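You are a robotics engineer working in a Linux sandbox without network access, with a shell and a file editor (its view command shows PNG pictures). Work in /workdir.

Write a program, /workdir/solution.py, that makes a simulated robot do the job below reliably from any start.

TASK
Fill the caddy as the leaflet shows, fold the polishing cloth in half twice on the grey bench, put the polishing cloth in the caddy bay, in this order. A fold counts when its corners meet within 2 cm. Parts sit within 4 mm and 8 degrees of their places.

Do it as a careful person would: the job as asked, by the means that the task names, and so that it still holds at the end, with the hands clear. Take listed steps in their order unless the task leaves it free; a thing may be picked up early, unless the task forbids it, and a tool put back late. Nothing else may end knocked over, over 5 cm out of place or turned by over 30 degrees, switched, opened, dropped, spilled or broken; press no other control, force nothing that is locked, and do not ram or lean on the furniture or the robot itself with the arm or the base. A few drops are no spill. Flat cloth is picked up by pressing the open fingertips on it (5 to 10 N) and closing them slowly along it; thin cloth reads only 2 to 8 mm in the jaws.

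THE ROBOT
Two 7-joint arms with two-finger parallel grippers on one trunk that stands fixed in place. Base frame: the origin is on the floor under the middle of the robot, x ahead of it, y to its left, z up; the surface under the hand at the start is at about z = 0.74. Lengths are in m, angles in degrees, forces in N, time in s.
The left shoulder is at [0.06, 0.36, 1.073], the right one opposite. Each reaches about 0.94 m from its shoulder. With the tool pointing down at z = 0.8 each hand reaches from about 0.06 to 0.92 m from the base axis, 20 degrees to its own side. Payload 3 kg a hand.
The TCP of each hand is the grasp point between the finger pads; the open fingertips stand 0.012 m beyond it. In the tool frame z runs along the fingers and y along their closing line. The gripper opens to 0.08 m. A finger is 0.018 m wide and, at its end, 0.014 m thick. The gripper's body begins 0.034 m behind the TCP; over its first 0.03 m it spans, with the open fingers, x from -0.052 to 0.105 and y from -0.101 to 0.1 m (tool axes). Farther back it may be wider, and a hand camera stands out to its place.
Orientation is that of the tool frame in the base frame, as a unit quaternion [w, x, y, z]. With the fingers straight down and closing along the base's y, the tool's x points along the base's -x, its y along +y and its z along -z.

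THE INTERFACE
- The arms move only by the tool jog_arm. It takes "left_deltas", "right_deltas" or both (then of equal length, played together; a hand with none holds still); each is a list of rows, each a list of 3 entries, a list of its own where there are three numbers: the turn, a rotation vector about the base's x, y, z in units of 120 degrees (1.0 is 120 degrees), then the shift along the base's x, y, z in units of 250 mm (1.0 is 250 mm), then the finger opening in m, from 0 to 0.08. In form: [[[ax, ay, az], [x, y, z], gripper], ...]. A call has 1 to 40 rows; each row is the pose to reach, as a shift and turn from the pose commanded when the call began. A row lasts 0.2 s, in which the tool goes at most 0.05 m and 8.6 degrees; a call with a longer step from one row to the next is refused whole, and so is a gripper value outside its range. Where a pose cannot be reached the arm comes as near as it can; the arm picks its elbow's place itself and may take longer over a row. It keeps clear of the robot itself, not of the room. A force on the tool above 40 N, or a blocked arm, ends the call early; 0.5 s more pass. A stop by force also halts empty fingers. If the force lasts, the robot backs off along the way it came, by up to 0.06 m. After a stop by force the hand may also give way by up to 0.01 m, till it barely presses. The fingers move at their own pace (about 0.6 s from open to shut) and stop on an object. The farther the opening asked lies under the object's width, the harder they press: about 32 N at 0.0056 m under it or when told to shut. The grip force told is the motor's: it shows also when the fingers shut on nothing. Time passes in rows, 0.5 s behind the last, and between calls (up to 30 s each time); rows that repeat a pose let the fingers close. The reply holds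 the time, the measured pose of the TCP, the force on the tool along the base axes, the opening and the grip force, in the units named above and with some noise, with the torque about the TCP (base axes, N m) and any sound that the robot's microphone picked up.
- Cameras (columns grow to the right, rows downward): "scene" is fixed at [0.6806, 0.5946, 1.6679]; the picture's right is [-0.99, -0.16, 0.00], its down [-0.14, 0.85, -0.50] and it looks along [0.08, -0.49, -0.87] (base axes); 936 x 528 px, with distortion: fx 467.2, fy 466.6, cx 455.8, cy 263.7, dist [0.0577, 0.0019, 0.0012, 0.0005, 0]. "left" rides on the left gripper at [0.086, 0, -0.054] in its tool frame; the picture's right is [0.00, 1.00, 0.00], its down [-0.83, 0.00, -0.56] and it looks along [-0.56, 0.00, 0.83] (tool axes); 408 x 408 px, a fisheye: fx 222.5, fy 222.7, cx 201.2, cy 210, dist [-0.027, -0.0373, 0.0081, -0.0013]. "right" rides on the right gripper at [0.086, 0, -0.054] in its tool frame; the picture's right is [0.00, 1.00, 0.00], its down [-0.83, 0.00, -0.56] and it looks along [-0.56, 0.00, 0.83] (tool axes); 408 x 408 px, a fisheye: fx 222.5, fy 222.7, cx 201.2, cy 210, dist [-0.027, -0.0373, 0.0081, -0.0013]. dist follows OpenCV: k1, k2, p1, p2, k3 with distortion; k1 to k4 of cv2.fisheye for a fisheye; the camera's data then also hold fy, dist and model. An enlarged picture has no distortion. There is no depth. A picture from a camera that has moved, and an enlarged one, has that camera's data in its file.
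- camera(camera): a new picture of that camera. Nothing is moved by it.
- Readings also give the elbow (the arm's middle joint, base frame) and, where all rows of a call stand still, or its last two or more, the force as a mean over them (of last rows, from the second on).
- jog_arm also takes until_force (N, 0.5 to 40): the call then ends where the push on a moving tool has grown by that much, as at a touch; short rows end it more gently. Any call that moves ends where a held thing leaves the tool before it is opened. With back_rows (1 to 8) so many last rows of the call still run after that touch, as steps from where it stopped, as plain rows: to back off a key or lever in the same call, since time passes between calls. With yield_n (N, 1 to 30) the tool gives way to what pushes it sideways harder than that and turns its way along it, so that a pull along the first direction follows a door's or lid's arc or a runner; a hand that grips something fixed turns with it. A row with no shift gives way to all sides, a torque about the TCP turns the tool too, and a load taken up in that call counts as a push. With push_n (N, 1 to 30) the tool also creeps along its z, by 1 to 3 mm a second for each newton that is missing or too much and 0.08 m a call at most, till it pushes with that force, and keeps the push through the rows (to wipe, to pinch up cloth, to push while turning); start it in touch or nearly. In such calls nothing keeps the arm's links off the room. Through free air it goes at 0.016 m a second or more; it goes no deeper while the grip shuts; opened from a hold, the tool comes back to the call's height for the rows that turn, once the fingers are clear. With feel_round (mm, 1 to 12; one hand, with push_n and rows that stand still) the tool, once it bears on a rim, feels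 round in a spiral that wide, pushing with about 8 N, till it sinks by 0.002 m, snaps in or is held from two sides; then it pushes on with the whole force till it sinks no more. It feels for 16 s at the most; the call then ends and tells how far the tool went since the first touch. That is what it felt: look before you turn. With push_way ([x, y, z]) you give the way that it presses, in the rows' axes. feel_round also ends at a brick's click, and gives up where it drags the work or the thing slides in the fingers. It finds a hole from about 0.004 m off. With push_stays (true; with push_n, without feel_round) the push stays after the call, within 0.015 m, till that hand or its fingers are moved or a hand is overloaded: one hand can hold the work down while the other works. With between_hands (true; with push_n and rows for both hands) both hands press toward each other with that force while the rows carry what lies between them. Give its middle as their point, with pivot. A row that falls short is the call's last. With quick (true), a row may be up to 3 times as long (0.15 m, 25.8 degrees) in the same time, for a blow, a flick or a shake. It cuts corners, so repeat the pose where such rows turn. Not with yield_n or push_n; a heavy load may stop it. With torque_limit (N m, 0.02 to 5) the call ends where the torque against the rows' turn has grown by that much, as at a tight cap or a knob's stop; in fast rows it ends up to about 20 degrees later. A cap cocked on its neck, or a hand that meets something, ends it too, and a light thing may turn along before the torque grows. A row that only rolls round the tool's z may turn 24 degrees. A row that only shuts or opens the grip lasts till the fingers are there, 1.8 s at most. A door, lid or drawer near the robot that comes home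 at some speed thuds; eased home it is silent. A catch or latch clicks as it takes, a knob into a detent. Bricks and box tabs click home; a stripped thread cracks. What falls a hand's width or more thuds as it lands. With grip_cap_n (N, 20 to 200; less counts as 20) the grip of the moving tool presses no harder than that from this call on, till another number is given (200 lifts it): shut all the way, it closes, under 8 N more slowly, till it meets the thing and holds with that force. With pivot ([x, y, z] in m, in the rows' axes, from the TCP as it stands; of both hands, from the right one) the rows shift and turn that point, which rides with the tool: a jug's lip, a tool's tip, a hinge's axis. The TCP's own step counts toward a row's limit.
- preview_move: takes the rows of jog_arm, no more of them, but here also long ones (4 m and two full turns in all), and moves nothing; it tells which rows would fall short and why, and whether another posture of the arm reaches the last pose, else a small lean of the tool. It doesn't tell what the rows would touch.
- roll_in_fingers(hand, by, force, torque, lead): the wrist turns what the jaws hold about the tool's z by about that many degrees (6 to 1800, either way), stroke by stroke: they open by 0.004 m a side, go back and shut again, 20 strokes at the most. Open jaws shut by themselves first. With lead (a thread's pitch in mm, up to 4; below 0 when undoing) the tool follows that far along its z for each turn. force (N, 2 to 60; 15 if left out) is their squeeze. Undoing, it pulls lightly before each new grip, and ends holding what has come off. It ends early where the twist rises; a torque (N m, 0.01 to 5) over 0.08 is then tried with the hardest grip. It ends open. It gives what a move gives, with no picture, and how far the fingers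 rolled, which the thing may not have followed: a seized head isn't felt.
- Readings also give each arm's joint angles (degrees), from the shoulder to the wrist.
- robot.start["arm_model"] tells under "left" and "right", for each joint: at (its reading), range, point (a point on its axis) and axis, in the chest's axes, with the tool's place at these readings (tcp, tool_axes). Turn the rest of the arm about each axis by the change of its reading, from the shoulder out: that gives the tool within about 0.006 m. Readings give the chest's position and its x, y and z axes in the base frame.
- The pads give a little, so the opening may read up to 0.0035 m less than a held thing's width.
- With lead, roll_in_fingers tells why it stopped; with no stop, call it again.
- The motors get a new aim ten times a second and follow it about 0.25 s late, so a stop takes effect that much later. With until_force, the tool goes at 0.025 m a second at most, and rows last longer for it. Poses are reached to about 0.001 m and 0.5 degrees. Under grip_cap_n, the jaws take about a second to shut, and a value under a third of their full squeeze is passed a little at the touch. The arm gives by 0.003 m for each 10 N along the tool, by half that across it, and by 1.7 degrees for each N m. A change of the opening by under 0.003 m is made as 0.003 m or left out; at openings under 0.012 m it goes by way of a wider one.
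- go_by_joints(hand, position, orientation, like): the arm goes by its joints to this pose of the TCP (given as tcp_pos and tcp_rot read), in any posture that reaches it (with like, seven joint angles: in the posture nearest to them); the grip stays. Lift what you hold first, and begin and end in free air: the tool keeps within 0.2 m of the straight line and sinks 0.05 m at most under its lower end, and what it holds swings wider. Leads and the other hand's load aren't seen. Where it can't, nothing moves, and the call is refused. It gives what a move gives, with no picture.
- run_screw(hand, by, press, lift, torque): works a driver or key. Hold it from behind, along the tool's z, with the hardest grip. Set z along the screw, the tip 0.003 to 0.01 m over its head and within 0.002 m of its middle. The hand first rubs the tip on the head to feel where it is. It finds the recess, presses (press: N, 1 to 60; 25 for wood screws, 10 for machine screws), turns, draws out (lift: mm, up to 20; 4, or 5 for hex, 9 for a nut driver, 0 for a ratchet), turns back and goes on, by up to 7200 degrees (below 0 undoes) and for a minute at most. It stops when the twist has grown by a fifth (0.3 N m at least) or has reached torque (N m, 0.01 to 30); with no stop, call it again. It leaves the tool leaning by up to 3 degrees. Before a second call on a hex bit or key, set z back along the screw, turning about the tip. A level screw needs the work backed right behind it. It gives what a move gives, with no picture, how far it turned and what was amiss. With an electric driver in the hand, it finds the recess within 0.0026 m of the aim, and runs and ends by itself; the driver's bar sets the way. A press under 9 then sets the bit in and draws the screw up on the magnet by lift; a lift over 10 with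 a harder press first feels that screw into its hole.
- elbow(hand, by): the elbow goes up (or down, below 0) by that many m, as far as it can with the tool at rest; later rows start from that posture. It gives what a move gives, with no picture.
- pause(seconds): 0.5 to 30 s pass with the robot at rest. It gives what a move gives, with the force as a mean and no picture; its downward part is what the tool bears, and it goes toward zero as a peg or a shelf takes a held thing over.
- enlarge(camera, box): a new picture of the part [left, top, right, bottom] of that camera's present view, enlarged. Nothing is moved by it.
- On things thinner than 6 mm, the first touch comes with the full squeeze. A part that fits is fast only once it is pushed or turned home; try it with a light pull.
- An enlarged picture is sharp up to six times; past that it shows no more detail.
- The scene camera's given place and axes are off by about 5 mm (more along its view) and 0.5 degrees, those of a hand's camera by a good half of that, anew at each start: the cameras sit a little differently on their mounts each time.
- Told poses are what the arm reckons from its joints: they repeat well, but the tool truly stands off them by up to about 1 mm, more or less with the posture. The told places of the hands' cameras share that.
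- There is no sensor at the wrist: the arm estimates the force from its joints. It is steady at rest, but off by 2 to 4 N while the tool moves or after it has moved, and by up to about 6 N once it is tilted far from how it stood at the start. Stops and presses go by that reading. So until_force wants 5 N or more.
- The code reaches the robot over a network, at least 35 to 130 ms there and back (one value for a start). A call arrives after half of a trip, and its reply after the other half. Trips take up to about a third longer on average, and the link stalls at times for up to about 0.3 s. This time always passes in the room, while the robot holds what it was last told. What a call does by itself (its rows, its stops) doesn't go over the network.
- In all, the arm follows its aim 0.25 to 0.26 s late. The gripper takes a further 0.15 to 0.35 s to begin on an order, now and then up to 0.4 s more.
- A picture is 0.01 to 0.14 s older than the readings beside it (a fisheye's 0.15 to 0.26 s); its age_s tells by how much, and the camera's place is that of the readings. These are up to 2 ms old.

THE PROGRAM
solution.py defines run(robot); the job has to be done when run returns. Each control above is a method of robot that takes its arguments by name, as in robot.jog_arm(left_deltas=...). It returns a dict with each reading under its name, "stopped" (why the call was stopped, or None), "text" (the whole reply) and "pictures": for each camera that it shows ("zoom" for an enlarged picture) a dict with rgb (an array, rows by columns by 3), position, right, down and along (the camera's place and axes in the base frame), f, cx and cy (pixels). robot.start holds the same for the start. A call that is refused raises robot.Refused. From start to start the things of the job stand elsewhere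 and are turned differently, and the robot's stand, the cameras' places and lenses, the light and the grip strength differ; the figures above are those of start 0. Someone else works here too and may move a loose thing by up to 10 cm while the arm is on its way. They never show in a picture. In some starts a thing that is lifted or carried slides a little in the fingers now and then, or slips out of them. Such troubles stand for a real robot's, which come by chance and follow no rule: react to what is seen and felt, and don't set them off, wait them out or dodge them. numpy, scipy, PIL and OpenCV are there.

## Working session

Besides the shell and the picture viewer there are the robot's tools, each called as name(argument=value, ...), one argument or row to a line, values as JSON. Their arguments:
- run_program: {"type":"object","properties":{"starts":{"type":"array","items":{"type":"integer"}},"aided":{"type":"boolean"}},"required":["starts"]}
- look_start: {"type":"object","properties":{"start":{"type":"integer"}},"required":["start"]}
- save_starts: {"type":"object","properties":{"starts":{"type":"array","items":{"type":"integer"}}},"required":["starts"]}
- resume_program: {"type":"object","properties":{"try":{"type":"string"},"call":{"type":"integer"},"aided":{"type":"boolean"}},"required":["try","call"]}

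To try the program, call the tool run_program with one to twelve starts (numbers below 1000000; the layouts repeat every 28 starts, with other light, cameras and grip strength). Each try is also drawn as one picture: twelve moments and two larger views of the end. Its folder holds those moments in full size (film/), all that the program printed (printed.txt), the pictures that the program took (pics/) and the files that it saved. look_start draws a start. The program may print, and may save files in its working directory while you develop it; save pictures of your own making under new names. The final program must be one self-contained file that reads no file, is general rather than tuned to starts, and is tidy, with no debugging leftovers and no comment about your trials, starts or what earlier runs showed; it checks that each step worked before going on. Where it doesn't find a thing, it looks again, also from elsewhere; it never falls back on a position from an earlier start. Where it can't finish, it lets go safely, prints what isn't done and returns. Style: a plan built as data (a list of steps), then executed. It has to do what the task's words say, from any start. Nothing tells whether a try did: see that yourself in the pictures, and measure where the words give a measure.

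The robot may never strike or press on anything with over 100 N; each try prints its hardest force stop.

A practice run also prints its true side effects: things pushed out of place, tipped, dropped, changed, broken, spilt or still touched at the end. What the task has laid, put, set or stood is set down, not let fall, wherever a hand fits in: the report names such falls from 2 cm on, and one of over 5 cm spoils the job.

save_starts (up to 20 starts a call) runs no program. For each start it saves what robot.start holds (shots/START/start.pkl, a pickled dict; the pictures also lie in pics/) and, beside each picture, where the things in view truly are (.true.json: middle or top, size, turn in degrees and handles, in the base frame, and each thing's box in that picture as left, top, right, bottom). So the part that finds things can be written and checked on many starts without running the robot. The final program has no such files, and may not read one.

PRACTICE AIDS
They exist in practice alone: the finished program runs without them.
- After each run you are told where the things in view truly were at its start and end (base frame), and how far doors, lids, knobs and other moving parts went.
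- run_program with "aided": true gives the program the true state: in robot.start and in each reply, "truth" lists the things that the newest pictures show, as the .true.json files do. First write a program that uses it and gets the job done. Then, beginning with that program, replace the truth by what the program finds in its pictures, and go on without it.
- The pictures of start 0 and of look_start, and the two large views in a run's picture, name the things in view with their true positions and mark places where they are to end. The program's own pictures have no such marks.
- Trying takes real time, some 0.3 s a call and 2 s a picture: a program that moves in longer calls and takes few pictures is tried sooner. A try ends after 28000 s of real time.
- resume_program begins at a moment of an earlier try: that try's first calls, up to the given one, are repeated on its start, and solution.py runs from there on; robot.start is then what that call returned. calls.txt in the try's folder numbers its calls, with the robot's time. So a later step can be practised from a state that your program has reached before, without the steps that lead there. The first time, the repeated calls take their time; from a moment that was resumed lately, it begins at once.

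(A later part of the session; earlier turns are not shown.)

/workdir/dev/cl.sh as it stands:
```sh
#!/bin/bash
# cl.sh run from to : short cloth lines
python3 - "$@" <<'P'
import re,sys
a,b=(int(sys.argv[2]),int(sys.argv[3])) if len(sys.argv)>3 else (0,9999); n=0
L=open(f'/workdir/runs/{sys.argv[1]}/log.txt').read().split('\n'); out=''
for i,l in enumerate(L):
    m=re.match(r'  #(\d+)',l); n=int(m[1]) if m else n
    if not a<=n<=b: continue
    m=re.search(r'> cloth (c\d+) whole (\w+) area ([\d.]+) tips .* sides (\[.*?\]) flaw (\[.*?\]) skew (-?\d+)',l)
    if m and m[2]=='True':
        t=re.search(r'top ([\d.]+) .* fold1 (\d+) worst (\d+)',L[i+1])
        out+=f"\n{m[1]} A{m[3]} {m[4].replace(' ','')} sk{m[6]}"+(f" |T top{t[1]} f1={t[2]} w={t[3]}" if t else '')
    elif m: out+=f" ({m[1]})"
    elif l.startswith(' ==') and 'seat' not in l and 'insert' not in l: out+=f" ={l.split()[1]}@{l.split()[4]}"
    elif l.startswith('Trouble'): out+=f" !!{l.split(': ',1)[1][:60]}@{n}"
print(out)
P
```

```bash
cd /workdir; cat > dev/il.sh <<'E'
#!/bin/bash
# il.sh run from to : all log lines, short
awk -v a=$2 -v b=$3 '/^  #/{n=substr($1,2)+0} (n>=a&&n<=b){print}' /workdir/runs/$1/log.txt | grep -v "camera {\|enlarge {\|find_caddy" | sed "s/real=[0-9]* //; s/ t=[0-9.]*//; s/, /,/g; s/^ *//; s/ ey-\?[0-9.]*//g; s/'//g; s/; the commanded.*//; s/stopped in row/stop/; s/the force on the tool changed by as much as was asked/touch/; s/stops so far.*//" | cut -c1-${4:-150}
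E
chmod +x dev/il.sh; dev/il.sh 050_start1 140 300 | grep -v "^#[0-9]* n=[0-9]*  . " | cut -c1-165;  dev/cl.sh 051_start12; grep "joints\|REFUSED" runs/051_start12/log.txt | cut -c1-170
```

```text
> find_part swab tube  -> {foot: [0.8717,0.4099,0.7505],axis: [-0.809,-0.5878,0.0]} TRUE [0.8,0.376,0.774] tilt 89 z [0.761,0.787]
== stand_up at call 142 real 4 swab tube
> find_part swab tube  -> {foot: [0.774,0.3427,0.7505],axis: [0.766,0.6428,0.0]} TRUE [0.8,0.376,0.774] tilt 89 z [0.761,0.787]
> find_part swab tube  -> {foot: [0.8043,0.381,0.74],axis: [0.0,0.0,1.0]} TRUE [0.8,0.376,0.774] tilt 89 z [0.761,0.787]
Trouble (stand the swab tube in its socket): the swab tube is no longer where it lay
== seat at call 148 real 16 swab tube
> find_part swab tube  -> {foot: [0.7808,0.3433,0.7505],axis: [0.766,0.6428,0.0]} TRUE [0.8,0.376,0.774] tilt 89 z [0.761,0.787]
== stand_up at call 150 real 19 swab tube
> find_part swab tube  -> {foot: [0.856,0.406,0.7505],axis: [-0.809,-0.5878,0.0]} TRUE [0.8,0.376,0.774] tilt 89 z [0.761,0.787]
> find_part swab tube  -> {foot: [0.8544,0.4251,0.7505],axis: [-0.7193,-0.6947,0.0]} TRUE [0.8,0.376,0.774] tilt 89 z [0.761,0.787]
> find_part swab tube  -> {foot: [0.7711,0.3521,0.7805],axis: [0.766,0.6428,0.0]} TRUE [0.8,0.376,0.774] tilt 89 z [0.761,0.787]
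#159 n=8 {until_force: 8} l [0.8054,0.381,0.784] F[-0.3,0.9,0.3] w0.045 
#160 n=1 {grip_cap_n: 40} l [0.8055,0.3812,0.7841] F[-0.2,0.9,0.4] w0.0184 
#163 joints left [10.0,30.0,25.0,140.0,-132.0,35.0,-52.0] -> [69.8,23.7,-26.2,142.1,-164.1,71.4,5.3] [0.5194,0.0018,0.905] 
#165 n=10 {until_force: 6} l [0.5199,0.0015,0.792] F[-0.5,-1.8,0.7] w0.0184 stop 6 (left hand): touch
#168 joints left [38.0,20.0,0.0,110.0,0.0,50.0,-142.0] -> [34.4,14.1,3.6,117.5,-1.1,48.6,-141.5] [0.5226,-0.0002,0.9594] 
> find_part swab tube  -> {foot: [0.5317,-0.0051,0.74],axis: [0.0,0.0,1.0]} TRUE [0.53,-0.004,0.776] tilt 0 z [0.74,0.812]
> find_part dusting brush  -> {foot: [0.5959,-0.2525,0.74],axis: [0.0,0.0,1.0]} TRUE [0.593,-0.246,0.781] tilt 0 z [0.74,0.823]
== insert at call 171 real 75 swab tube
> find_part swab tube  -> {foot: [0.5316,-0.0041,0.74],axis: [0.0,0.0,1.0]} TRUE [0.53,-0.004,0.776] tilt 0 z [0.74,0.812]
#178 n=6 {until_force: 8} l [0.5312,-0.0036,0.8064] F[-0.5,-0.5,-1.4] w0.0572 
#179 n=1 {grip_cap_n: 40} l [0.5312,-0.0036,0.8065] F[-0.5,-0.6,-1.3] w0.0202 
> find_socket swab tube [0.8375,0.1728] -> None 
> find_socket swab tube [0.8379,0.1728] -> None 
> find_socket swab tube [0.8379,0.1728] -> None 
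> find_socket swab tube [0.8379,0.1724] -> None 
> find_socket swab tube [0.8379,0.1728] -> None 
> find_socket swab tube [0.8379,0.1728] -> None 
> find_socket swab tube [0.8379,0.1724] -> None 
> find_socket swab tube [0.8379,0.1728] -> None 
> find_socket swab tube [0.8379,0.1728] -> None 
Trouble (stand the swab tube in its socket): the swab tube does not go into its socket
#236 n=9 {until_force: 6} l [0.5627,0.0003,0.812] F[-3.3,0.2,-0.6] w0.0198 stop 6 (left hand): touch
== seat at call 239 real 237 swab tube
> find_part swab tube  -> {foot: [0.5645,-0.0005,0.74],axis: [0.0,0.0,1.0]} TRUE [0.562,0.0,0.776] tilt 0 z [0.74,0.812]
> find_part dusting brush  -> {foot: [0.595,-0.2529,0.74],axis: [0.0,0.0,1.0]} TRUE [0.593,-0.246,0.781] tilt 0 z [0.74,0.823]
== insert at call 242 real 243 swab tube
> find_part swab tube  -> {foot: [0.5642,0.0007,0.74],axis: [0.0,0.0,1.0]} TRUE [0.562,0.0,0.776] tilt 0 z [0.74,0.812]
#249 n=6 {until_force: 8} l [0.5634,0.0012,0.8063] F[1.5,0.1,-2.5] w0.0569 
#250 n=1 {grip_cap_n: 40} l [0.5634,0.0012,0.8065] F[1.3,0.1,-2.5] w0.0202 
> find_socket swab tube [0.8379,0.1728] -> None 
> find_socket swab tube [0.8379,0.1728] -> None 
Trouble (stand the swab tube in its socket): stop 9 (left hand): the held thing left the tool
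== seat at call 265 real 305 swab tube
> find_part dusting brush  -> {foot: [0.595,-0.2524,0.74],axis: [0.0,0.0,1.0]} TRUE [0.593,-0.246,0.781] tilt 0 z [0.74,0.823]
> find_part dusting brush  -> {foot: [0.5933,-0.2474,0.74],axis: [0.0,0.0,1.0]} TRUE [0.593,-0.246,0.781] tilt 0 z [0.74,0.823]
> find_part swab tube  -> {foot: [0.8468,0.1781,0.74],axis: [0.0,0.0,1.0]} TRUE [0.836,0.172,0.78] tilt 0 z [0.744,0.816]
> find_part dusting brush  -> {foot: [0.5949,-0.248,0.74],axis: [0.0,0.0,1.0]} TRUE [0.593,-0.246,0.781] tilt 0 z [0.74,0.823]
> find_part swab tube  -> {foot: [0.841,0.1724,0.74],axis: [0.0,0.0,1.0]} TRUE [0.836,0.172,0.78] tilt 0 z [0.744,0.816]
#280 n=6 {until_force: 8} l [0.8407,0.1726,0.8061] F[-0.4,-0.1,-0.4] w0.0569 
#281 n=1 {grip_cap_n: 40} l [0.8407,0.1726,0.8062] F[-0.3,0.1,-0.3] w0.0202 
#284 n=9 {until_force: 6} l [0.5624,-0.0288,0.802] F[-0.7,-1.1,-0.6] w0.0202 stop 8 (left hand): touch
> find_part swab tube  -> {foot: [0.5597,-0.0283,0.74],axis: [0.0,0.0,1.0]} TRUE [0.558,-0.028,0.776] tilt 0 z [0.74,0.812]
> find_part dusting brush  -> {foot: [0.5953,-0.2519,0.74],axis: [0.0,0.0,1.0]} TRUE [0.593,-0.246,0.781] tilt 0 z [0.74,0.823]
== insert at call 288 real 352 swab tube
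> find_part swab tube  -> {foot: [0.5597,-0.0272,0.74],axis: [0.0,0.0,1.0]} TRUE [0.558,-0.028,0.776] tilt 0 z [0.74,0.812]
#295 n=6 {until_force: 8} l [0.5598,-0.0281,0.806] F[-2.1,-0.1,-1.2] w0.0572 
#296 n=1 {grip_cap_n: 40} l [0.5597,-0.0282,0.8062] F[-2.1,-0.3,-1.3] w0.0202 
Trouble (stand the swab tube in its socket): stop 4 (left hand): the held thing left the tool
left [stand the swab tube in its socket]
06,82] diag 199,135 fold1 141 worst 206 calls 159
 =fold_again@213
c215 A0.0457 [301,150,302,153] sk2 |T top0.746 f1=7 w=298
c228 A0.0453 [147,301,153,295] sk-6 |T top0.746 f1=9 w=296 =scoop@228 (c241) (c242)
c253 A0.0232 [158,150,156,149] sk2 |T top0.761 f1=6 w=7 =crease@253
c255 A0.0232 [158,150,155,148] sk5 |T top0.761 f1=6 w=7 =stow@260
c263 A0.0233 [155,151,154,151] sk4 |T top0.757 f1=5 w=7
c275 A0.0233 [153,152,154,151] sk5 |T top0.756 f1=5 w=7 =scoop@277 =settle@294
c300 A0.0254 [160,160,157,152] sk1 |T top0.759 f1=12 w=14
  #218 joints right [35.0, 20.0, 0.0, 110.0, 0.0, 50.0, -86.0] -> [33.4, 13.5, 0.8, 122.4, 2.5, 46.9, -87.7] [0.5194, -0.0434, 0.931] 
  #231 joints left [10.0, 30.0, 25.0, 140.0, -132.0, 35.0, 65.0] -> [4.3, 0.1, 29.2, 152.2, -127.3, 12.1, 64.9] [0.3871, 0.1027, 0.8803] 
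  #232 joints right [6.0, 30.0, 25.0, 140.0, -132.0, 35.0, 60.0] -> [32.8, -2.4, -4.0, 154.6, -137.6, 10.5, 71.2] [0.3871, -0.1422, 0.8802] 
  #247 joints left [28.0, 20.0, 0.0, 110.0, 0.0, 50.0, -59.0] -> [10.5, 50.4, 18.7, 72.6, 5.4, 77.0, -64.9] [0.6617, 0.0346, 0.8751] 
  #271 joints right [41.0, 20.0, 0.0, 110.0, 0.0, 50.0, -139.0] -> [23.5, 14.7, 16.6, 132.9, -7.8, 33.3, -134.0] [0.4568, -0.02, 0.8748] 
  #281 joints left [16.0, 30.0, 25.0, 140.0, -132.0, 35.0, 74.0] -> [-13.8, 7.0, 58.4, 149.0, -91.0, 28.9, 37.1] [0.3875, 0.0435, 0.8799] 
  #296 joints left [2.0, 20.0, 0.0, 110.0, 0.0, 50.0, -42.0] -> [17.0, 2.5, -16.5, 152.6, -52.3, 17.4, 5.6] [0.499, 0.341, 0.8747] 
```

```bash
cd /workdir; ls; wc -l src/*.py; cat dev/mk.sh; cat src/a_base.py
```

```text
dev
out
pics
runs
shots
solution.py
src
src_046
start0
  221 src/a_base.py
  314 src/b_see.py
   99 src/c_cloth.py
  134 src/d_rig.py
  315 src/e_parts.py
  451 src/f_fold.py
   64 src/g_plan.py
 1598 total
#!/bin/bash
cd /workdir; cat src/[a-z]_*.py "$@" > solution.py; python3 -c "import ast;ast.parse(open('/workdir/solution.py').read())"
"""Fill the care caddy, fold the polishing cloth in half twice and lay it in the caddy's bay.

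Lengths are in metres and angles in degrees, in the robot's base frame.
"""
from collections import Counter
from contextlib import suppress
from dataclasses import dataclass, replace
from functools import partial
from typing import Callable

import cv2
import numpy as np
from scipy import ndimage
from scipy.optimize import least_squares
from scipy.spatial.transform import Rotation

HANDS = ("left", "right")
SIDE = {"left": 1, "right": -1}
SHOULDER = {hand: np.array([0.06, 0.36 * SIDE[hand], 1.073]) for hand in HANDS}
FINGERS_DOWN = np.diag([-1.0, 1.0, -1.0])
CAMERA_IN_TOOL = np.array([0.086, 0.0, -0.054])
FULL_STRETCH = 0.70
UP = np.array([0.0, 0.0, 1.0])
# Points on the underside of the hand's body, its camera and its open fingers, in the tool frame.
HAND_SHAPE = np.array([[x, y, -0.034] for x in (-0.03, 0, 0.03) for y in np.linspace(-0.1, 0.1, 11)]
                      + [[x, y, -0.034] for x in (-0.052, 0.065, 0.085, 0.105) for y in (-0.022, 0, 0.022)]
                      + [[0, y, 0.012] for y in (-0.045, 0.045)])

BENCH = 0.74
CLEAR_HEIGHT = BENCH + 0.135
CADDY_TOP = BENCH + 0.024
CADDY_FLOOR = BENCH + 0.004
CADDY_SIZE = np.array([0.2, 0.256])
SOCKET_ROW = 0.098
BAY_OFFSET = -0.028
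BAY_SIDE = 0.192
CLOTH_SIDE = 0.29
CLOTH_HUE = (23, 14)
TOUCH = BENCH + 0.014


@dataclass(frozen=True)
class Part:
    """A round part and the socket that the leaflet shows it in."""
    name: str
    hue: tuple            # middle and half width of its colour
    bands: tuple          # from the foot up: top height, radius, whether it has that colour
    grip_height: float
    socket: float         # place along the row of sockets
    socket_radius: float

    @property
    def radius(self):
        return self.bands[0][1]

    @property
    def height(self):
        return self.bands[-1][0]


SPRAY = Part("pocket spray", (208, 22), ((0.026, 0.016, True), (0.059, 0.016, False), (0.067, 0.016, True),
                                         (0.074, 0.012, True), (0.085, 0.0095, False), (0.098, 0.0065, False)),
             0.066, -0.0655, 0.017)
SWABS = Part("swab tube", (130, 30), ((0.026, 0.0105, False), (0.072, 0.0105, True)), 0.066, 0.0045, 0.0115)
BRUSH = Part("dusting brush", (358, 11), ((0.047, 0.012, True), (0.062, 0.0115, False), (0.083, 0.013, False)),
             0.054, 0.0685, 0.0135)
PARTS = (SPRAY, SWABS, BRUSH)


class Setback(Exception):
    """An attempt went wrong; the step looks again and has another go."""


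class Undone(Setback):
    """The cloth is not as the step needs it or should have left it, and has to be spread out again."""


class Unfinished(Exception):
    """A step cannot be completed."""


# ---------------------------------------------------------------- geometry

def length(v):
    return np.linalg.norm(v, axis=-1)


def unit(v):
    return np.asarray(v, float) / max(length(v), 1e-9)


def heading(angle):
    return np.stack([np.cos(np.radians(angle)), np.sin(np.radians(angle))], -1)


def angle_of(v):
    return np.degrees(np.arctan2(v[1], v[0]))


def wrap(angle):
    return (angle + 180) % 360 - 180


def at(xy, z):
    xy = np.asarray(xy, float)[..., :2]
    return np.concatenate([xy, np.full(xy.shape[:-1] + (1,), float(z))], -1)


def ring(centre, radius):
    return centre + radius * at(heading(np.arange(0, 360, 45)), 0)


def cast(eye, points, z):
    """Where the lines of sight from eye through the points meet the level z."""
    rays = points - eye
    return (eye + rays * (z - eye[2]) / rays[..., 2:])[..., :2]


def lean_matrix(lean):
    return Rotation.from_rotvec([lean[1], -lean[0], 0], degrees=True).as_matrix()


class Pose:
    """A hand: TCP, yaw (0: camera toward the robot), lean (the way the fingers point) and opening."""

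    def __init__(self, p, yaw=0.0, lean=(0, 0), grip=0.08):
        self.p, self.yaw, self.lean, self.grip = np.array(p, float), float(yaw), np.array(lean, float), float(grip)

    @classmethod
    def from_axes(cls, p, axes, near_yaw, grip):
        lean = unit(axes[:2, 2]) * np.degrees(np.arccos(np.clip(-axes[2, 2], -1, 1)))
        yaw = angle_of((lean_matrix(lean).T @ axes @ FINGERS_DOWN)[:, 0])
        return cls(p, near_yaw + wrap(yaw - near_yaw), lean, grip)

    @classmethod
    def pitched(cls, p, yaw, pitch, grip=0.08):
        """Leaning about the closing line; a positive pitch points the fingers away from the camera's side."""
        return cls(p, yaw, heading(yaw) * pitch, grip)

    @property
    def axes(self):
        return lean_matrix(self.lean) @ Rotation.from_euler("z", self.yaw, degrees=True).as_matrix() @ FINGERS_DOWN

    def but(self, **changes):
        return Pose(**{**vars(self), **changes})

    def tipped(self, lean):
        return Pose.from_axes(self.p, lean_matrix(lean) @ self.axes, self.yaw, self.grip)

    def shifted(self, shift):
        return self.but(p=self.p + shift)

    def up(self, rise):
        return self.shifted([0, 0, rise])

    def level(self, z):
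        return self.but(p=at(self.p, z))

    def turn_to(self, other):
        return abs(other.yaw - self.yaw) + length(other.lean - self.lean)

    def toward(self, goal, share):
        return Pose(self.p + (goal.p - self.p) * share, self.yaw + (goal.yaw - self.yaw) * share,
                    self.lean + (goal.lean - self.lean) * share, goal.grip)


def other_hand(hand):
    return HANDS[hand == "left"]


def azimuth(hand, xy):
    return angle_of(np.asarray(xy)[:2] - SHOULDER[hand][:2])


def reaches(hand, pose):
    along = pose.axes[:, 2]
    span = SHOULDER[hand] - (pose.p - 0.207 * along)
    stretch = length(span - 0.088 * unit(span - along * (span @ along)))
    twist = SIDE[hand] * (pose.yaw - azimuth(hand, pose.p))
    return stretch <= FULL_STRETCH and -200 <= twist <= 110


def wrist_yaw(hand, xy, yaw):
    """The same yaw, give or take full turns, as near to the middle of the wrist's range as it can be."""
    middle = azimuth(hand, xy) - 45 * SIDE[hand]
    return middle + wrap(yaw - middle)


def least_pitch(hand, points, yaw):
    """The smallest pitch with which the hand reaches all points, or None."""
    for pitch in sorted(range(-20, 36), key=abs):
        if all(reaches(hand, Pose.pitched(p, yaw, pitch)) for p in points):
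            return pitch
    return None


def within_reach(hand, pose):
    """The pose, leaning outward as far as the arm needs."""
    outward = heading(azimuth(hand, pose.p))
    leaning = [pose.but(lean=pose.lean + outward * extra) for extra in range(0, 61, 2)]
    return next((option for option in leaning if reaches(hand, option)), pose)


def over_bench(hand, pose):
    """The pose within reach, raised so far that the leaning hand's body clears the bench."""
    pose = within_reach(hand, pose)
    body = np.array([[x, y, -0.034] for x in (-0.052, 0.105) for y in (-0.101, 0.101)])
    return pose.up(max(0, BENCH + 0.006 - (pose.p + body @ pose.axes.T)[:, 2].min()))


def viewpoint(hand, target, distance, yaw=0.0, pitch=0.0, grip=0.08):
    """A pose whose camera has the target a little above the middle of its picture, clear of the fingers."""
    for extra in range(0, 41, 4):
        pose = Pose.pitched([0, 0, 0], yaw, pitch + extra, grip)
        sight = pose.axes @ unit([-0.36, 0, 0.93])
        pose = pose.but(p=np.asarray(target) - sight * distance - pose.axes @ CAMERA_IN_TOOL)
        if reaches(hand, pose):
            break
    return pose
```

```bash
cd /workdir; cat src/b_see.py
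```

```text
# ---------------------------------------------------------------- pictures

class Picture:
    """A hand camera's picture, corrected by the measured error of the camera's mount."""

    def __init__(self, data, tool, mount):
        self.data, self.tool = data, tool
        self.eye = data["position"] + tool @ mount[:3]
        turn = Rotation.from_rotvec(tool @ mount[3:]).as_matrix()
        self.axes = np.array([data["right"], data["down"], data["along"]]) @ turn.T

    def pixels(self, points):
        local = (points - self.eye) @ self.axes.T
        across = np.maximum(length(local[..., :2]), 1e-9)
        off_axis = np.minimum(np.arctan2(across, local[..., 2]), 1.3)
        if self.data.get("model") == "fisheye":
            radius = off_axis * np.polyval([*self.data["dist"][::-1], 1], off_axis ** 2)
        else:
            radius = np.tan(off_axis)
        focal = [self.data["f"], self.data.get("fy", self.data["f"])]
        return local[..., :2] * (radius / across)[..., None] * focal + [self.data["cx"], self.data["cy"]]

    def shows(self, points):
        """Whether the points lie in the picture, on the side that the fingers leave free."""
        uv = self.pixels(points)
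        inside = (uv > 1).all(-1) & (uv < np.array(self.data["rgb"].shape[1::-1]) - 2).all(-1)
        ray = (points - self.eye) @ self.tool
        ray = ray / length(ray)[..., None]
        return inside & (ray @ [-0.56, 0, 0.83] > 0.56) & (-ray[..., 0] < 1.05 * ray[..., 2])


class Map:
    """A picture redrawn on a level plane, with rows along x and columns along y."""

    def __init__(self, picture, middle, half, z, cell):
        self.eye, self.z, self.cell = picture.eye, z, cell
        self.low = np.asarray(middle, float)[:2] - half
        counts = np.round(2 * np.ones(2) * half / cell).astype(int) + 1
        self.xy = self.low + cell * np.moveaxis(np.indices(counts), 0, -1)
        points = at(self.xy, z)
        uv = picture.pixels(points).astype(np.float32)
        self.rgb = cv2.remap(picture.data["rgb"].astype(np.float32), uv[..., 0], uv[..., 1], cv2.INTER_LINEAR)
        self.seen = picture.shows(points)
        self.light = np.log(self.rgb.mean(-1) + 6)

    def index(self, xy):
        return (xy - self.low) / self.cell

    def sample(self, layer, xy):
        return ndimage.map_coordinates(layer, np.moveaxis(self.index(xy), -1, 0), order=1, mode="nearest")

    def filled(self, outline):
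        """A mask of the convex shape with this outline."""
        mask = np.zeros(self.seen.shape, np.uint8)
        hull = cv2.convexHull(np.round(16 * self.index(outline)[:, ::-1]).astype(np.int32))
        return cv2.fillConvexPoly(mask, hull, 1, shift=4).astype(bool)

    def coloured(self, hue, saturation=0.28, darkest=0.1):
        """A mask of the cells with this hue, once the colour cast of the grey bench is taken out."""
        lit = self.rgb[(self.rgb.min(-1) > 25) & (self.rgb.min(-1) > 0.65 * self.rgb.max(-1))]
        grey = np.median(lit, 0) if len(lit) > 50 else np.ones(3)
        hsv = cv2.cvtColor((self.rgb * grey.mean() / grey / 255).astype(np.float32), cv2.COLOR_RGB2HSV)
        return (abs(wrap(hsv[..., 0] - hue[0])) < hue[1]) & (hsv[..., 1] > saturation) & (hsv[..., 2] > darkest)

    @property
    def cloth(self):
        """A mask of the cloth's orange, which turns yellow where the picture is too bright."""
        return self.coloured(CLOTH_HUE, 0.45, 0.04) | self.coloured((35, 20), 0.3) & (self.rgb[..., 0] > 240)


def blobs(mask):
    """The mask's connected parts, largest first."""
    labels, count = ndimage.label(mask)
    sizes = np.bincount(labels.ravel())[1:]
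    return [labels == label + 1 for label in np.argsort(-sizes)[:min(count, 4)]]


def peak(values):
    """The place of the largest value, between the samples."""
    top = int(np.clip(np.argmax(values), 1, len(values) - 2))
    before, here, after = values[top - 1:top + 2]
    return top + np.clip(0.5 * (before - after) / min(before - 2 * here + after, -1e-9), -0.5, 0.5)


# ---------------------------------------------------------------- the bench's edge

def woodenness(view):
    return np.log(view.rgb[..., :2].mean(-1) + 6) - np.log(view.rgb[..., 2] + 6)


def find_front(picture):
    """The x of the bench's front edge, where a wooden rim runs between the floor and the grey top."""
    view = Map(picture, (0.45, picture.eye[1]), (0.3, 0.16), BENCH, 0.001)
    cloth = ndimage.binary_dilation(ndimage.binary_opening(view.cloth, iterations=4), iterations=16)
    wood = np.ma.median(np.ma.array(woodenness(view), mask=cloth | ~view.seen), 1)
    rim = ndimage.gaussian_filter1d(wood.filled(0), 1.5)
    rim = rim - np.maximum(np.roll(rim, 8), np.roll(rim, -8))
    rim[~ndimage.binary_erosion((view.seen & ~cloth).mean(1) > 0.5, iterations=10)] = 0
    return view.low[0] + view.cell * (peak(rim) + 2) if rim.max() > 0.06 else None


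def trace_front(picture, front, window):
    """Points on the border between the wooden rim and the grey top."""
    view = Map(picture, (front, picture.eye[1]), (window, 0.3), BENCH, 0.0004)
    fall = -ndimage.gaussian_filter1d(woodenness(view), 2, axis=0, order=1)
    points = []
    for first in range(0, fall.shape[1] - 40, 40):
        strip = np.s_[:, first:first + 40]
        if view.seen[strip].all():
            points.append([view.low[0] + view.cell * peak(fall[strip].mean(1)), view.xy[strip][..., 1].mean(), BENCH])
    return np.array(points).reshape(-1, 3)


def fit_mount(pictures, front):
    """The error of the camera's mount with which all pictures show the edge in one place, and that place."""
    def misfit(guess):
        errors = [guess[1:] / np.repeat([0.003, 0.005], 3)]
        for picture, points in zip(pictures, traces):
            eye = picture.eye + picture.tool @ guess[1:4]
            rays = (points - picture.eye) @ Rotation.from_rotvec(picture.tool @ guess[4:]).as_matrix().T
            errors.append((cast(eye, eye + rays, BENCH)[:, 0] - guess[0]) / 0.001)
        return np.concatenate(errors)

    traces = [trace_front(picture, front, 0.03) for picture in pictures]
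    fit = least_squares(misfit, np.r_[front, np.zeros(6)], loss="cauchy", x_scale=0.003)
    if min(map(len, traces)) < 3 or np.percentile(abs(fit.fun), 75) > 1.5:
        raise Setback("the views of the bench's edge do not agree")
    return fit.x[1:], fit.x[0]


# ---------------------------------------------------------------- the caddy

@dataclass(frozen=True)
class Caddy:
    centre: np.ndarray
    yaw: float

    def point(self, along, across):
        return self.centre + heading(self.yaw) * along + heading(self.yaw + 90) * across

    def socket(self, part):
        return self.point(part.socket, SOCKET_ROW)

    @property
    def bay(self):
        return self.point(0, BAY_OFFSET)

    def covers(self, xy, margin):
        return (abs(heading([self.yaw, self.yaw + 90]) @ (xy - self.centre)) < CADDY_SIZE / 2 + margin).all()

    def border(self, grow=0.0):
        """Points all round the outer rim, or that far outside it."""
        half = CADDY_SIZE / 2 + grow
        run = np.linspace(-0.9, 0.9, 16)[:, None] * CADDY_SIZE / 2
        return np.array([self.point(*(np.where(np.arange(2) == axis, sign * half, spot)))
                         for axis in (0, 1) for sign in (-1, 1) for spot in run])


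def rim_contrast(view, layer, centres, radius, angles=np.arange(0, 360, 10), width=0.001):
    """For each centre, by how much the layer rises outward across the circle, angle by angle."""
    outward = heading(angles)
    rim = np.asarray(centres)[..., None, :]
    return view.sample(layer, rim + outward * (radius + width)) - view.sample(layer, rim + outward * (radius - width))


def grid_around(centre, span, step):
    offsets = np.arange(-span, span + step / 2, step)
    return centre + np.stack(np.meshgrid(offsets, offsets), -1).reshape(-1, 2)


def best_place(score, guess, span, step):
    """The best place within span of the guess, and its score: first on a coarse grid, then on a fine one."""
    for reach, pitch in ((span, step), (step, step / 5)):
        places = grid_around(guess, reach, pitch)
        scores = score(places)
        guess = places[np.argmax(scores)]
    return guess, scores.max()


def spot_caddy(picture, front):
    """A dark rectangle of the caddy's size on the bench, roughly placed and either way round."""
    view = Map(picture, (front + 0.3, 0.28), (0.3, 0.5), CADDY_TOP - 0.008, 0.004)
    weight = view.seen.astype(np.float32)
    radius = 44
    cells = (np.moveaxis(np.indices((2 * radius + 1,) * 2), 0, -1) - radius) * view.cell
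    best, caddy = 0.3, None
    for yaw in range(0, 180, 3):
        outside = (abs(cells @ heading([yaw, yaw + 90]).T) - CADDY_SIZE / 2).max(-1)
        means = []
        for band in ((outside > 0.002) & (outside < 0.016), (outside > -0.016) & (outside < -0.002)):
            kernel = (band / band.sum()).astype(np.float32)
            share = cv2.filter2D(weight, -1, kernel, borderType=cv2.BORDER_CONSTANT)
            total = cv2.filter2D(view.light * weight, -1, kernel, borderType=cv2.BORDER_CONSTANT)
            means.append(np.where(share > 0.7, total / np.maximum(share, 0.1), np.nan))
        score = np.nan_to_num(means[0] - means[1])
        if score.max() > best:
            best, caddy = score.max(), Caddy(view.xy.reshape(-1, 2)[np.argmax(score)], yaw)
    return caddy


def find_caddy(picture, front, earlier=None):
    """The caddy by its outline; which way round it stands shows in its empty sockets, or is known from earlier."""
    rough = spot_caddy(picture, front)
    if rough is None or picture.shows(at(rough.border(), CADDY_TOP)).mean() < 0.9:
        return None
    view = Map(picture, rough.centre, 0.21, CADDY_TOP, 0.001)
    options = []
    for yaw in rough.yaw + np.arange(-5, 5.1, 0.5):
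        inner, outer = (Caddy(rough.centre, yaw).border(grow) for grow in (-0.002, 0.002))
        wall_shows = ((outer - inner) * (view.eye[:2] - outer)).sum(-1, keepdims=True) > 0
        inner, outer = (np.where(wall_shows, cast(view.eye, at(xy, BENCH), CADDY_TOP), xy) for xy in (inner, outer))

        def contrast(shifts):
            steps = view.sample(view.light, shifts[:, None] + outer) - view.sample(view.light, shifts[:, None] + inner)
            return np.tanh(2 * steps).mean(-1)

        shift, score = best_place(contrast, np.zeros(2), 0.014, 0.002)
        options.append((score, rough.centre + shift, yaw))
    score, centre, yaw = max(options, key=lambda option: option[0])
    if score < 0.3:
        return None

    def likelihood(caddy):
        if earlier:
            return heading(caddy.yaw) @ heading(earlier.yaw)
        return sum(rim_contrast(view, view.light, grid_around(caddy.socket(part), 0.002, 0.001), part.socket_radius,
                                width=0.002).clip(-0.25, 0.25).mean(-1) for part in PARTS).max()

    return max((Caddy(centre, wrap(yaw + turn)) for turn in (0, 180)), key=likelihood)


def find_socket(picture, part, guess):
    """The middle of the part's socket near the guess, from the side of its rim that the part leaves in view."""
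    view = Map(picture, guess, 0.035, CADDY_TOP, 0.00025)
    light = ndimage.gaussian_filter(view.light, 1.5)
    facing = angle_of(picture.eye[:2] - guess) + np.arange(-115, 116, 5)
    centre, score = best_place(lambda centres: rim_contrast(view, light, centres, part.socket_radius, facing, 0.0006)
                               .clip(-0.2, 0.2).mean(-1), guess, 0.008, 0.0005)
    return centre if score > 0.07 else None


# ---------------------------------------------------------------- the parts

@dataclass(frozen=True)
class Sighting:
    foot: np.ndarray
    axis: np.ndarray

    @property
    def upright(self):
        return self.axis[2] > 0.9

    def point(self, height):
        return self.foot + self.axis * height


def coloured_shape(view, part, sighting, hidden=0.0):
    """A mask of where the part would show its colour, above the height to which it is hidden."""
    first = unit(np.cross(sighting.axis, [0.3, 0.5, 0.8]))
    circle = heading(np.arange(0, 360, 20)) @ np.array([first, np.cross(sighting.axis, first)])
    bands = zip([hidden] + [band[0] for band in part.bands], part.bands)
    eye_height = (view.eye - sighting.foot) @ sighting.axis
    mask = np.zeros(view.seen.shape, bool)
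    for bottom, (top, radius, coloured) in sorted(bands, key=lambda b: -abs((b[0] + b[1][0]) / 2 - eye_height)):
        rings = [sighting.point(height) + circle * radius for height in (bottom, top)]
        mask[view.filled(cast(view.eye, np.vstack(rings), view.z))] = coloured
    return mask


def match_part(view, mask, part, sighting):
    """Slides the sighting onto the mask; gives how well they overlap, and the new sighting."""
    for _ in range(3):
        shape = coloured_shape(view, part, sighting)
        if not shape.any():
            return 0, sighting
        sighting = replace(sighting, foot=sighting.foot + at(view.xy[mask].mean(0) - view.xy[shape].mean(0), 0))
    shape = coloured_shape(view, part, sighting)
    return (shape & mask).sum() / (shape | mask).sum(), sighting


def find_part(picture, part, front, floor=BENCH):
    """The part, standing or lying, by the shape of its coloured bands; None if the picture doesn't show it."""
    z = floor + 0.03
    wide = Map(picture, (front + 0.22, 0.05), (0.3, 0.68), z, 0.002)
    for blob in blobs(ndimage.binary_dilation(wide.coloured(part.hue), iterations=12)):
        middle = wide.xy[blob].mean(0)
        view = Map(picture, middle, 0.1, z, 0.001)
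        mask = ndimage.binary_closing(ndimage.binary_opening(view.coloured(part.hue)), iterations=3)
        if mask.sum() < 150:
            continue
        standing = match_part(view, mask, part, Sighting(at(middle, floor), UP))
        lying = [match_part(view, mask, part, Sighting(at(middle - heading(way) * 0.04, floor + part.radius),
                                                       at(heading(way), 0))) for way in range(0, 360, 8)]
        overlap, sighting = max([(standing[0] + 0.04, standing[1])] + lying, key=lambda match: match[0])
        if overlap > 0.6 and front < sighting.foot[0] < front + 0.5:
            return sighting
    return None


def find_foot(picture, part, guess):
    """The middle of a held part's foot near the guess, from the half of its rim that faces the camera."""
    view = Map(picture, guess, 0.04, guess[2], 0.00025)
    light = ndimage.gaussian_filter(np.log(view.rgb.max(-1) + 6), 1.5)
    facing = angle_of(picture.eye - guess) + np.arange(-75, 76, 5)
    centre, score = best_place(lambda centres: -rim_contrast(view, light, centres, part.radius, facing, 0.0006)
                               .clip(-0.5, 0.5).mean(-1), guess[:2], 0.014, 0.0005)
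    return at(centre, guess[2]) if score > 0.2 else None


def stands_in(picture, part, socket):
    """Whether the part shows its colour where it would if it stood in the socket."""
    view = Map(picture, socket, 0.1, CADDY_TOP, 0.001)
    shape = coloured_shape(view, part, Sighting(at(socket, CADDY_FLOOR), UP), CADDY_TOP - CADDY_FLOOR)
    return view.coloured(part.hue)[shape].mean() > 0.55
```

```bash
cd /workdir; cat src/c_cloth.py src/d_rig.py
```

```text
# ---------------------------------------------------------------- the cloth

@dataclass(frozen=True)
class Corner:
    """A bend of the cloth's outline."""
    tip: np.ndarray
    edges: np.ndarray     # the ways along the outline from the tip: counter-clockwise, then clockwise
    chords: np.ndarray    # how far the outline gets in these ways within 0.13 m, as a share of that
    flaw: float           # about 1 or less for a square, sharp and smooth corner


class Cloth:
    """The cloth as one picture shows it: its outline, counter-clockwise and a millimetre a step."""

    def __init__(self, view, mask):
        self.view, self.mask = view, mask
        self.whole = view.seen[ndimage.binary_dilation(mask, iterations=3)].all() and not (
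            mask[[0, -1]].any() or mask[:, [0, -1]].any())
        self.area = mask.sum() * view.cell ** 2
        self.centre = view.xy[mask].mean(0)
        border = max(cv2.findContours(mask.astype(np.uint8), cv2.RETR_EXTERNAL, cv2.CHAIN_APPROX_NONE)[0], key=len)
        border = ndimage.gaussian_filter1d(view.low + view.cell * border[:, 0, ::-1], 1.5, axis=0, mode="wrap")
        run = np.r_[0, np.cumsum(length(np.diff(border, axis=0)))]
        self.outline = np.stack([np.interp(np.arange(0, run[-1], 0.001), run, values) for values in border.T], -1)
        self.yaw = cv2.minAreaRect((1000 * self.outline).astype(np.float32))[2]
        smooth = ndimage.gaussian_filter(view.light, 1.5)
        self.relief = np.hypot(*np.gradient(smooth)) * ndimage.binary_erosion(mask, iterations=6)

    def corner(self, index):
        """The corner that the straight runs on both sides of this point of the outline make."""
        runs = [self.outline.take(index + sign * np.arange(6, 32), 0, mode="wrap") for sign in (1, -1)]
        edges = np.array([unit(np.polyfit(np.arange(len(run)), run, 1)[0]) for run in runs])
        middles = [run.mean(0) for run in runs]
        along = np.linalg.lstsq((edges * [[1], [-1]]).T, middles[1] - middles[0], rcond=None)[0]
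        tip = middles[0] + along[0] * edges[0]
        angle = (angle_of(edges[1]) - angle_of(edges[0])) % 360
        crooked = max(np.std(run @ [-edge[1], edge[0]]) for run, edge in zip(runs, edges))
        blunt = length(self.outline - tip).min()
        relief = self.relief[length(self.view.xy - tip) < 0.04]
        flaw = length([(angle - 90) / 20, crooked / 0.001, blunt / 0.005, relief.max(initial=0) / 0.05])
        chords = (self.outline.take([index + 130, index - 130], 0, mode="wrap") - self.outline[index]) / 0.13
        return Corner(tip if blunt < 0.008 else self.outline[index], edges, chords, flaw)

    def corners(self):
        """All sharp outward bends of the outline, those most like a true corner first."""
        ahead, behind = (np.roll(self.outline, shift, 0) - self.outline for shift in (-16, 16))
        bend = 180 - (angle_of(behind.T) - angle_of(ahead.T)) % 360
        tops = np.flatnonzero((bend > 45) & (bend == ndimage.maximum_filter1d(bend, 25, mode="wrap")))
        found = [self.corner(index) for index in tops if self.view.sample(self.view.seen * 1.0, self.outline[[index]]) == 1]
        return sorted(found, key=lambda corner: corner.flaw)

    def facing(self, way):
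        """The heading of the side of the cloth's box that is nearest to this one."""
        return way + (self.yaw - way + 45) % 90 - 45

    def quad(self, way=0.0):
        """The four outermost corners, seen along the way: near left, near right, far right, far left."""
        return [self.corner(np.argmax(self.outline @ heading(self.facing(way) + turn))) for turn in (135, 225, 315, 45)]

    def tips(self, way=0.0):
        return np.array([corner.tip for corner in self.quad(way)])

    def sides(self, way=0.0):
        """The lengths of the near, right, far and left side."""
        tips = self.tips(way)
        return length(tips - np.roll(tips, -1, 0))

    @property
    def is_flat(self):
        excess = self.sides() - CLOTH_SIDE
        return (self.area > 0.95 * CLOTH_SIDE ** 2 and -0.014 < excess.min() and excess.max() < 0.022
                and max(corner.flaw for corner in self.quad()) < 2.5)

    @property
    def skew(self):
        """By how much the diagonal from the near left corner is the longer one."""
        tips = self.tips()
        return length(tips[0] - tips[2]) - length(tips[1] - tips[3])


def cloth_mask(view, front):
    """Where the cloth shows; its pale sheen counts too, except by the wooden rim."""
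    mask = view.cloth | view.coloured(CLOTH_HUE, 0.26) & (view.xy[..., 0] > front + 0.006)
    return ndimage.binary_closing(ndimage.binary_opening(mask & view.seen), iterations=2)


def find_cloth(picture, middle, front):
    view = Map(picture, middle, 0.32, BENCH + 0.002, 0.001)
    found = blobs(ndimage.binary_fill_holes(cloth_mask(view, front)))
    return Cloth(view, found[0]) if found and found[0].sum() > 2000 else None


def lies_as_before(picture, cloth, spot, span, front):
    """Whether the picture shows the cloth around this spot where it was seen earlier."""
    view = Map(picture, spot, span, cloth.view.z, 0.001)
    changed = cloth_mask(view, front) != (cloth.view.sample(cloth.mask * 1.0, view.xy) > 0.5)
    return ndimage.binary_erosion(changed & view.seen & (view.xy[..., 0] > front), iterations=6).sum() < 60


# ---------------------------------------------------------------- the arms

class Rig:
    """The two arms and their cameras, driven by poses in the base frame."""

    def __init__(self, robot):
        self.robot, self.reading = robot, robot.start
        self.mount = {hand: np.zeros(6) for hand in HANDS}
        self.aim = {hand: Pose([0, 0, 0]) for hand in HANDS}
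        self.aim = {hand: self.measured(hand) for hand in HANDS}

    def measured(self, hand):
        axes = Rotation.from_quat(np.roll(self.reading[hand + "_tcp_rot"], -1)).as_matrix()
        return Pose.from_axes(self.reading[hand + "_tcp_pos"], axes, self.aim[hand].yaw, self.aim[hand].grip)

    def width(self, hand):
        return self.reading[hand + "_grip_width"]

    def rows(self, paths, step, turn):
        """The paths cut into rows that are short enough, the hands in step."""
        rows, now = {hand: [] for hand in paths}, self.aim
        for leg in range(max(map(len, paths.values()))):
            goal = {hand: path[min(leg, len(path) - 1)] for hand, path in paths.items()}
            count = 1 + int(max(max(length(goal[h].p - now[h].p) / step, now[h].turn_to(goal[h]) / turn) for h in paths))
            for hand in paths:
                rows[hand] += [now[hand].toward(goal[hand], (i + 1) / count) for i in range(count)]
            now = goal
        return rows

    def deltas(self, rows):
        def row(start, pose):
            turn = Rotation.from_matrix(pose.axes @ start.axes.T).as_rotvec(degrees=True)
            return [(turn / 120).tolist(), ((pose.p - start.p) / 0.25).tolist(), pose.grip]
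        return {hand + "_deltas": [row(self.aim[hand], pose) for pose in poses] for hand, poses in rows.items()}

    def travel(self, paths, step=0.04, turn=8.0, rest=0, **options):
        """Takes each hand through its poses, then stays for some rows; gives the reason if it was stopped early."""
        paths = {hand: path if isinstance(path, list) else [path] for hand, path in paths.items()}
        paths = {hand: path + path[-1:] * rest for hand, path in paths.items()}
        while all(paths.values()):
            rows = self.rows(paths, step, turn)
            count = min(next((i for i, pose in enumerate(poses) if i == 40 or self.aim[hand].turn_to(pose) > 150),
                             len(poses)) for hand, poses in rows.items())
            self.reading = self.robot.jog_arm(**self.deltas({h: rows[h][:count] for h in rows}), **options)
            for hand in rows:
                self.aim[hand] = rows[hand][count - 1]
                there = self.measured(hand)
                astray = length(there.p - self.aim[hand].p) > 0.003 or there.turn_to(self.aim[hand]) > 2
                if self.reading["stopped"] or astray or "push_n" in options:
                    self.aim[hand] = there
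            if self.reading["stopped"]:
                return self.reading["stopped"]
            paths = {hand: poses[count:] for hand, poses in rows.items()}
        return None

    def move(self, paths, **options):
        """Like travel, where a stop means that something went wrong."""
        stopped = self.travel(paths, **options)
        if stopped:
            raise Setback(stopped)

    def feel(self, hand, goal, force=6):
        """Goes slowly toward the goal; true if the hand or its load touched something on the way."""
        stopped = self.travel({hand: goal}, step=0.005, until_force=force)
        if stopped and "as much as was asked" not in stopped:
            raise Setback(stopped)
        return bool(stopped)

    def swing(self, hand, pose, flipped=False):
        """Takes the hand to the pose by its joints: elbow up, or elbow out with the wrist flipped to point outward."""
        side, turn = SIDE[hand], azimuth(hand, pose.p)
        twist = side * (pose.yaw - turn)
        like = ([-side * turn - 28, 30, 25, 140, -132, 35, twist + 120] if flipped
                else [-side * turn, 20, 0, 110, 0, 50, twist])
        try:
            self.reading = self.robot.go_by_joints(hand=hand, position=pose.p.tolist(), like=like, orientation=np.roll(
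                Rotation.from_matrix(pose.axes).as_quat(), 1).tolist())
        except self.robot.Refused:
            return False
        self.aim[hand] = pose.but(grip=self.aim[hand].grip)
        self.aim[hand] = self.measured(hand)
        return not self.reading["stopped"]

    def glide(self, poses, clear, rest):
        """Takes the hands to their poses by a way that keeps each TCP at the clear height or above it."""
        low = [hand for hand in poses if self.aim[hand].p[2] < clear - 0.005]
        if low:
            self.move({hand: self.aim[hand].level(clear) for hand in low})
        high = {hand: within_reach(hand, pose.level(max(pose.p[2], clear))) for hand, pose in poses.items()}
        for legs in range(1 + int(max(self.aim[hand].turn_to(high[hand]) for hand in poses) / 70), 0, -1):
            for hand in poses:
                _, _, upper_arm, _, forearm, *_ = self.reading[hand + "_joint angles"]
                if abs(upper_arm) > 40 or abs(forearm) > 100:
                    self.swing(hand, self.aim[hand])
            if legs > 1:
                self.move({hand: self.aim[hand].toward(high[hand], 1 / legs) for hand in poses})
        self.move({hand: [high[hand], pose] for hand, pose in poses.items()}, rest=rest)

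    def park(self, *hands):
        poses = {hand: Pose([0.52, 0.33 * SIDE[hand], 1.0]) for hand in hands}
        away = {hand: pose for hand, pose in poses.items() if length(self.aim[hand].p - pose.p) > 0.01}
        if away:
            self.glide(away, CLEAR_HEIGHT, 0)

    def go(self, poses, clear=CLEAR_HEIGHT):
        """Like glide, once an empty hand that would be in the way is parked."""
        for idle in set(HANDS) - set(poses):
            way = np.linspace(self.aim[other_hand(idle)].p, poses[other_hand(idle)].p, 6)[1:]
            if self.aim[idle].grip > 0 and (SIDE[idle] * (self.aim[idle].p - way))[:, 1].min() < 0.3:
                self.park(idle)
        self.glide(poses, clear, 2)

    def press(self, hands, force, rows):
        """Lets the hands sink until they bear on what lies under them with that force."""
        self.move({hand: self.aim[hand] for hand in hands}, rest=rows - 1, push_n=force)

    def grip(self, hand, opening, **options):
        self.travel({hand: self.aim[hand].but(grip=opening)}, **options)

    def look(self, hand, around=None):
        """A picture from the hand; enlarged so as to hold the given points, if any."""
        pose, lens = self.measured(hand), self.robot.start["pictures"][hand]
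        if around is None:
            return Picture(self.robot.camera(camera=hand)["pictures"][hand], pose.axes, self.mount[hand])
        axes = np.array([[0, 1, 0], [-0.827, 0, -0.562], [-0.562, 0, 0.827]]) @ pose.axes.T
        place = dict(zip(("right", "down", "along"), axes), position=pose.p + pose.axes @ CAMERA_IN_TOOL)
        uv = Picture({**lens, **place}, pose.axes, self.mount[hand]).pixels(np.asarray(around))
        size = np.array(lens["rgb"].shape[1::-1])
        half = np.clip(np.ptp(uv, axis=0).max() / 2 + 6, 35, 155)
        middle = np.clip((uv.min(0) + uv.max(0)) / 2, half, size - half)
        box = [int(edge) for edge in (*(middle - half), *(middle + half))]
        return Picture(self.robot.enlarge(camera=hand, box=box)["pictures"]["zoom"], pose.axes, self.mount[hand])
```

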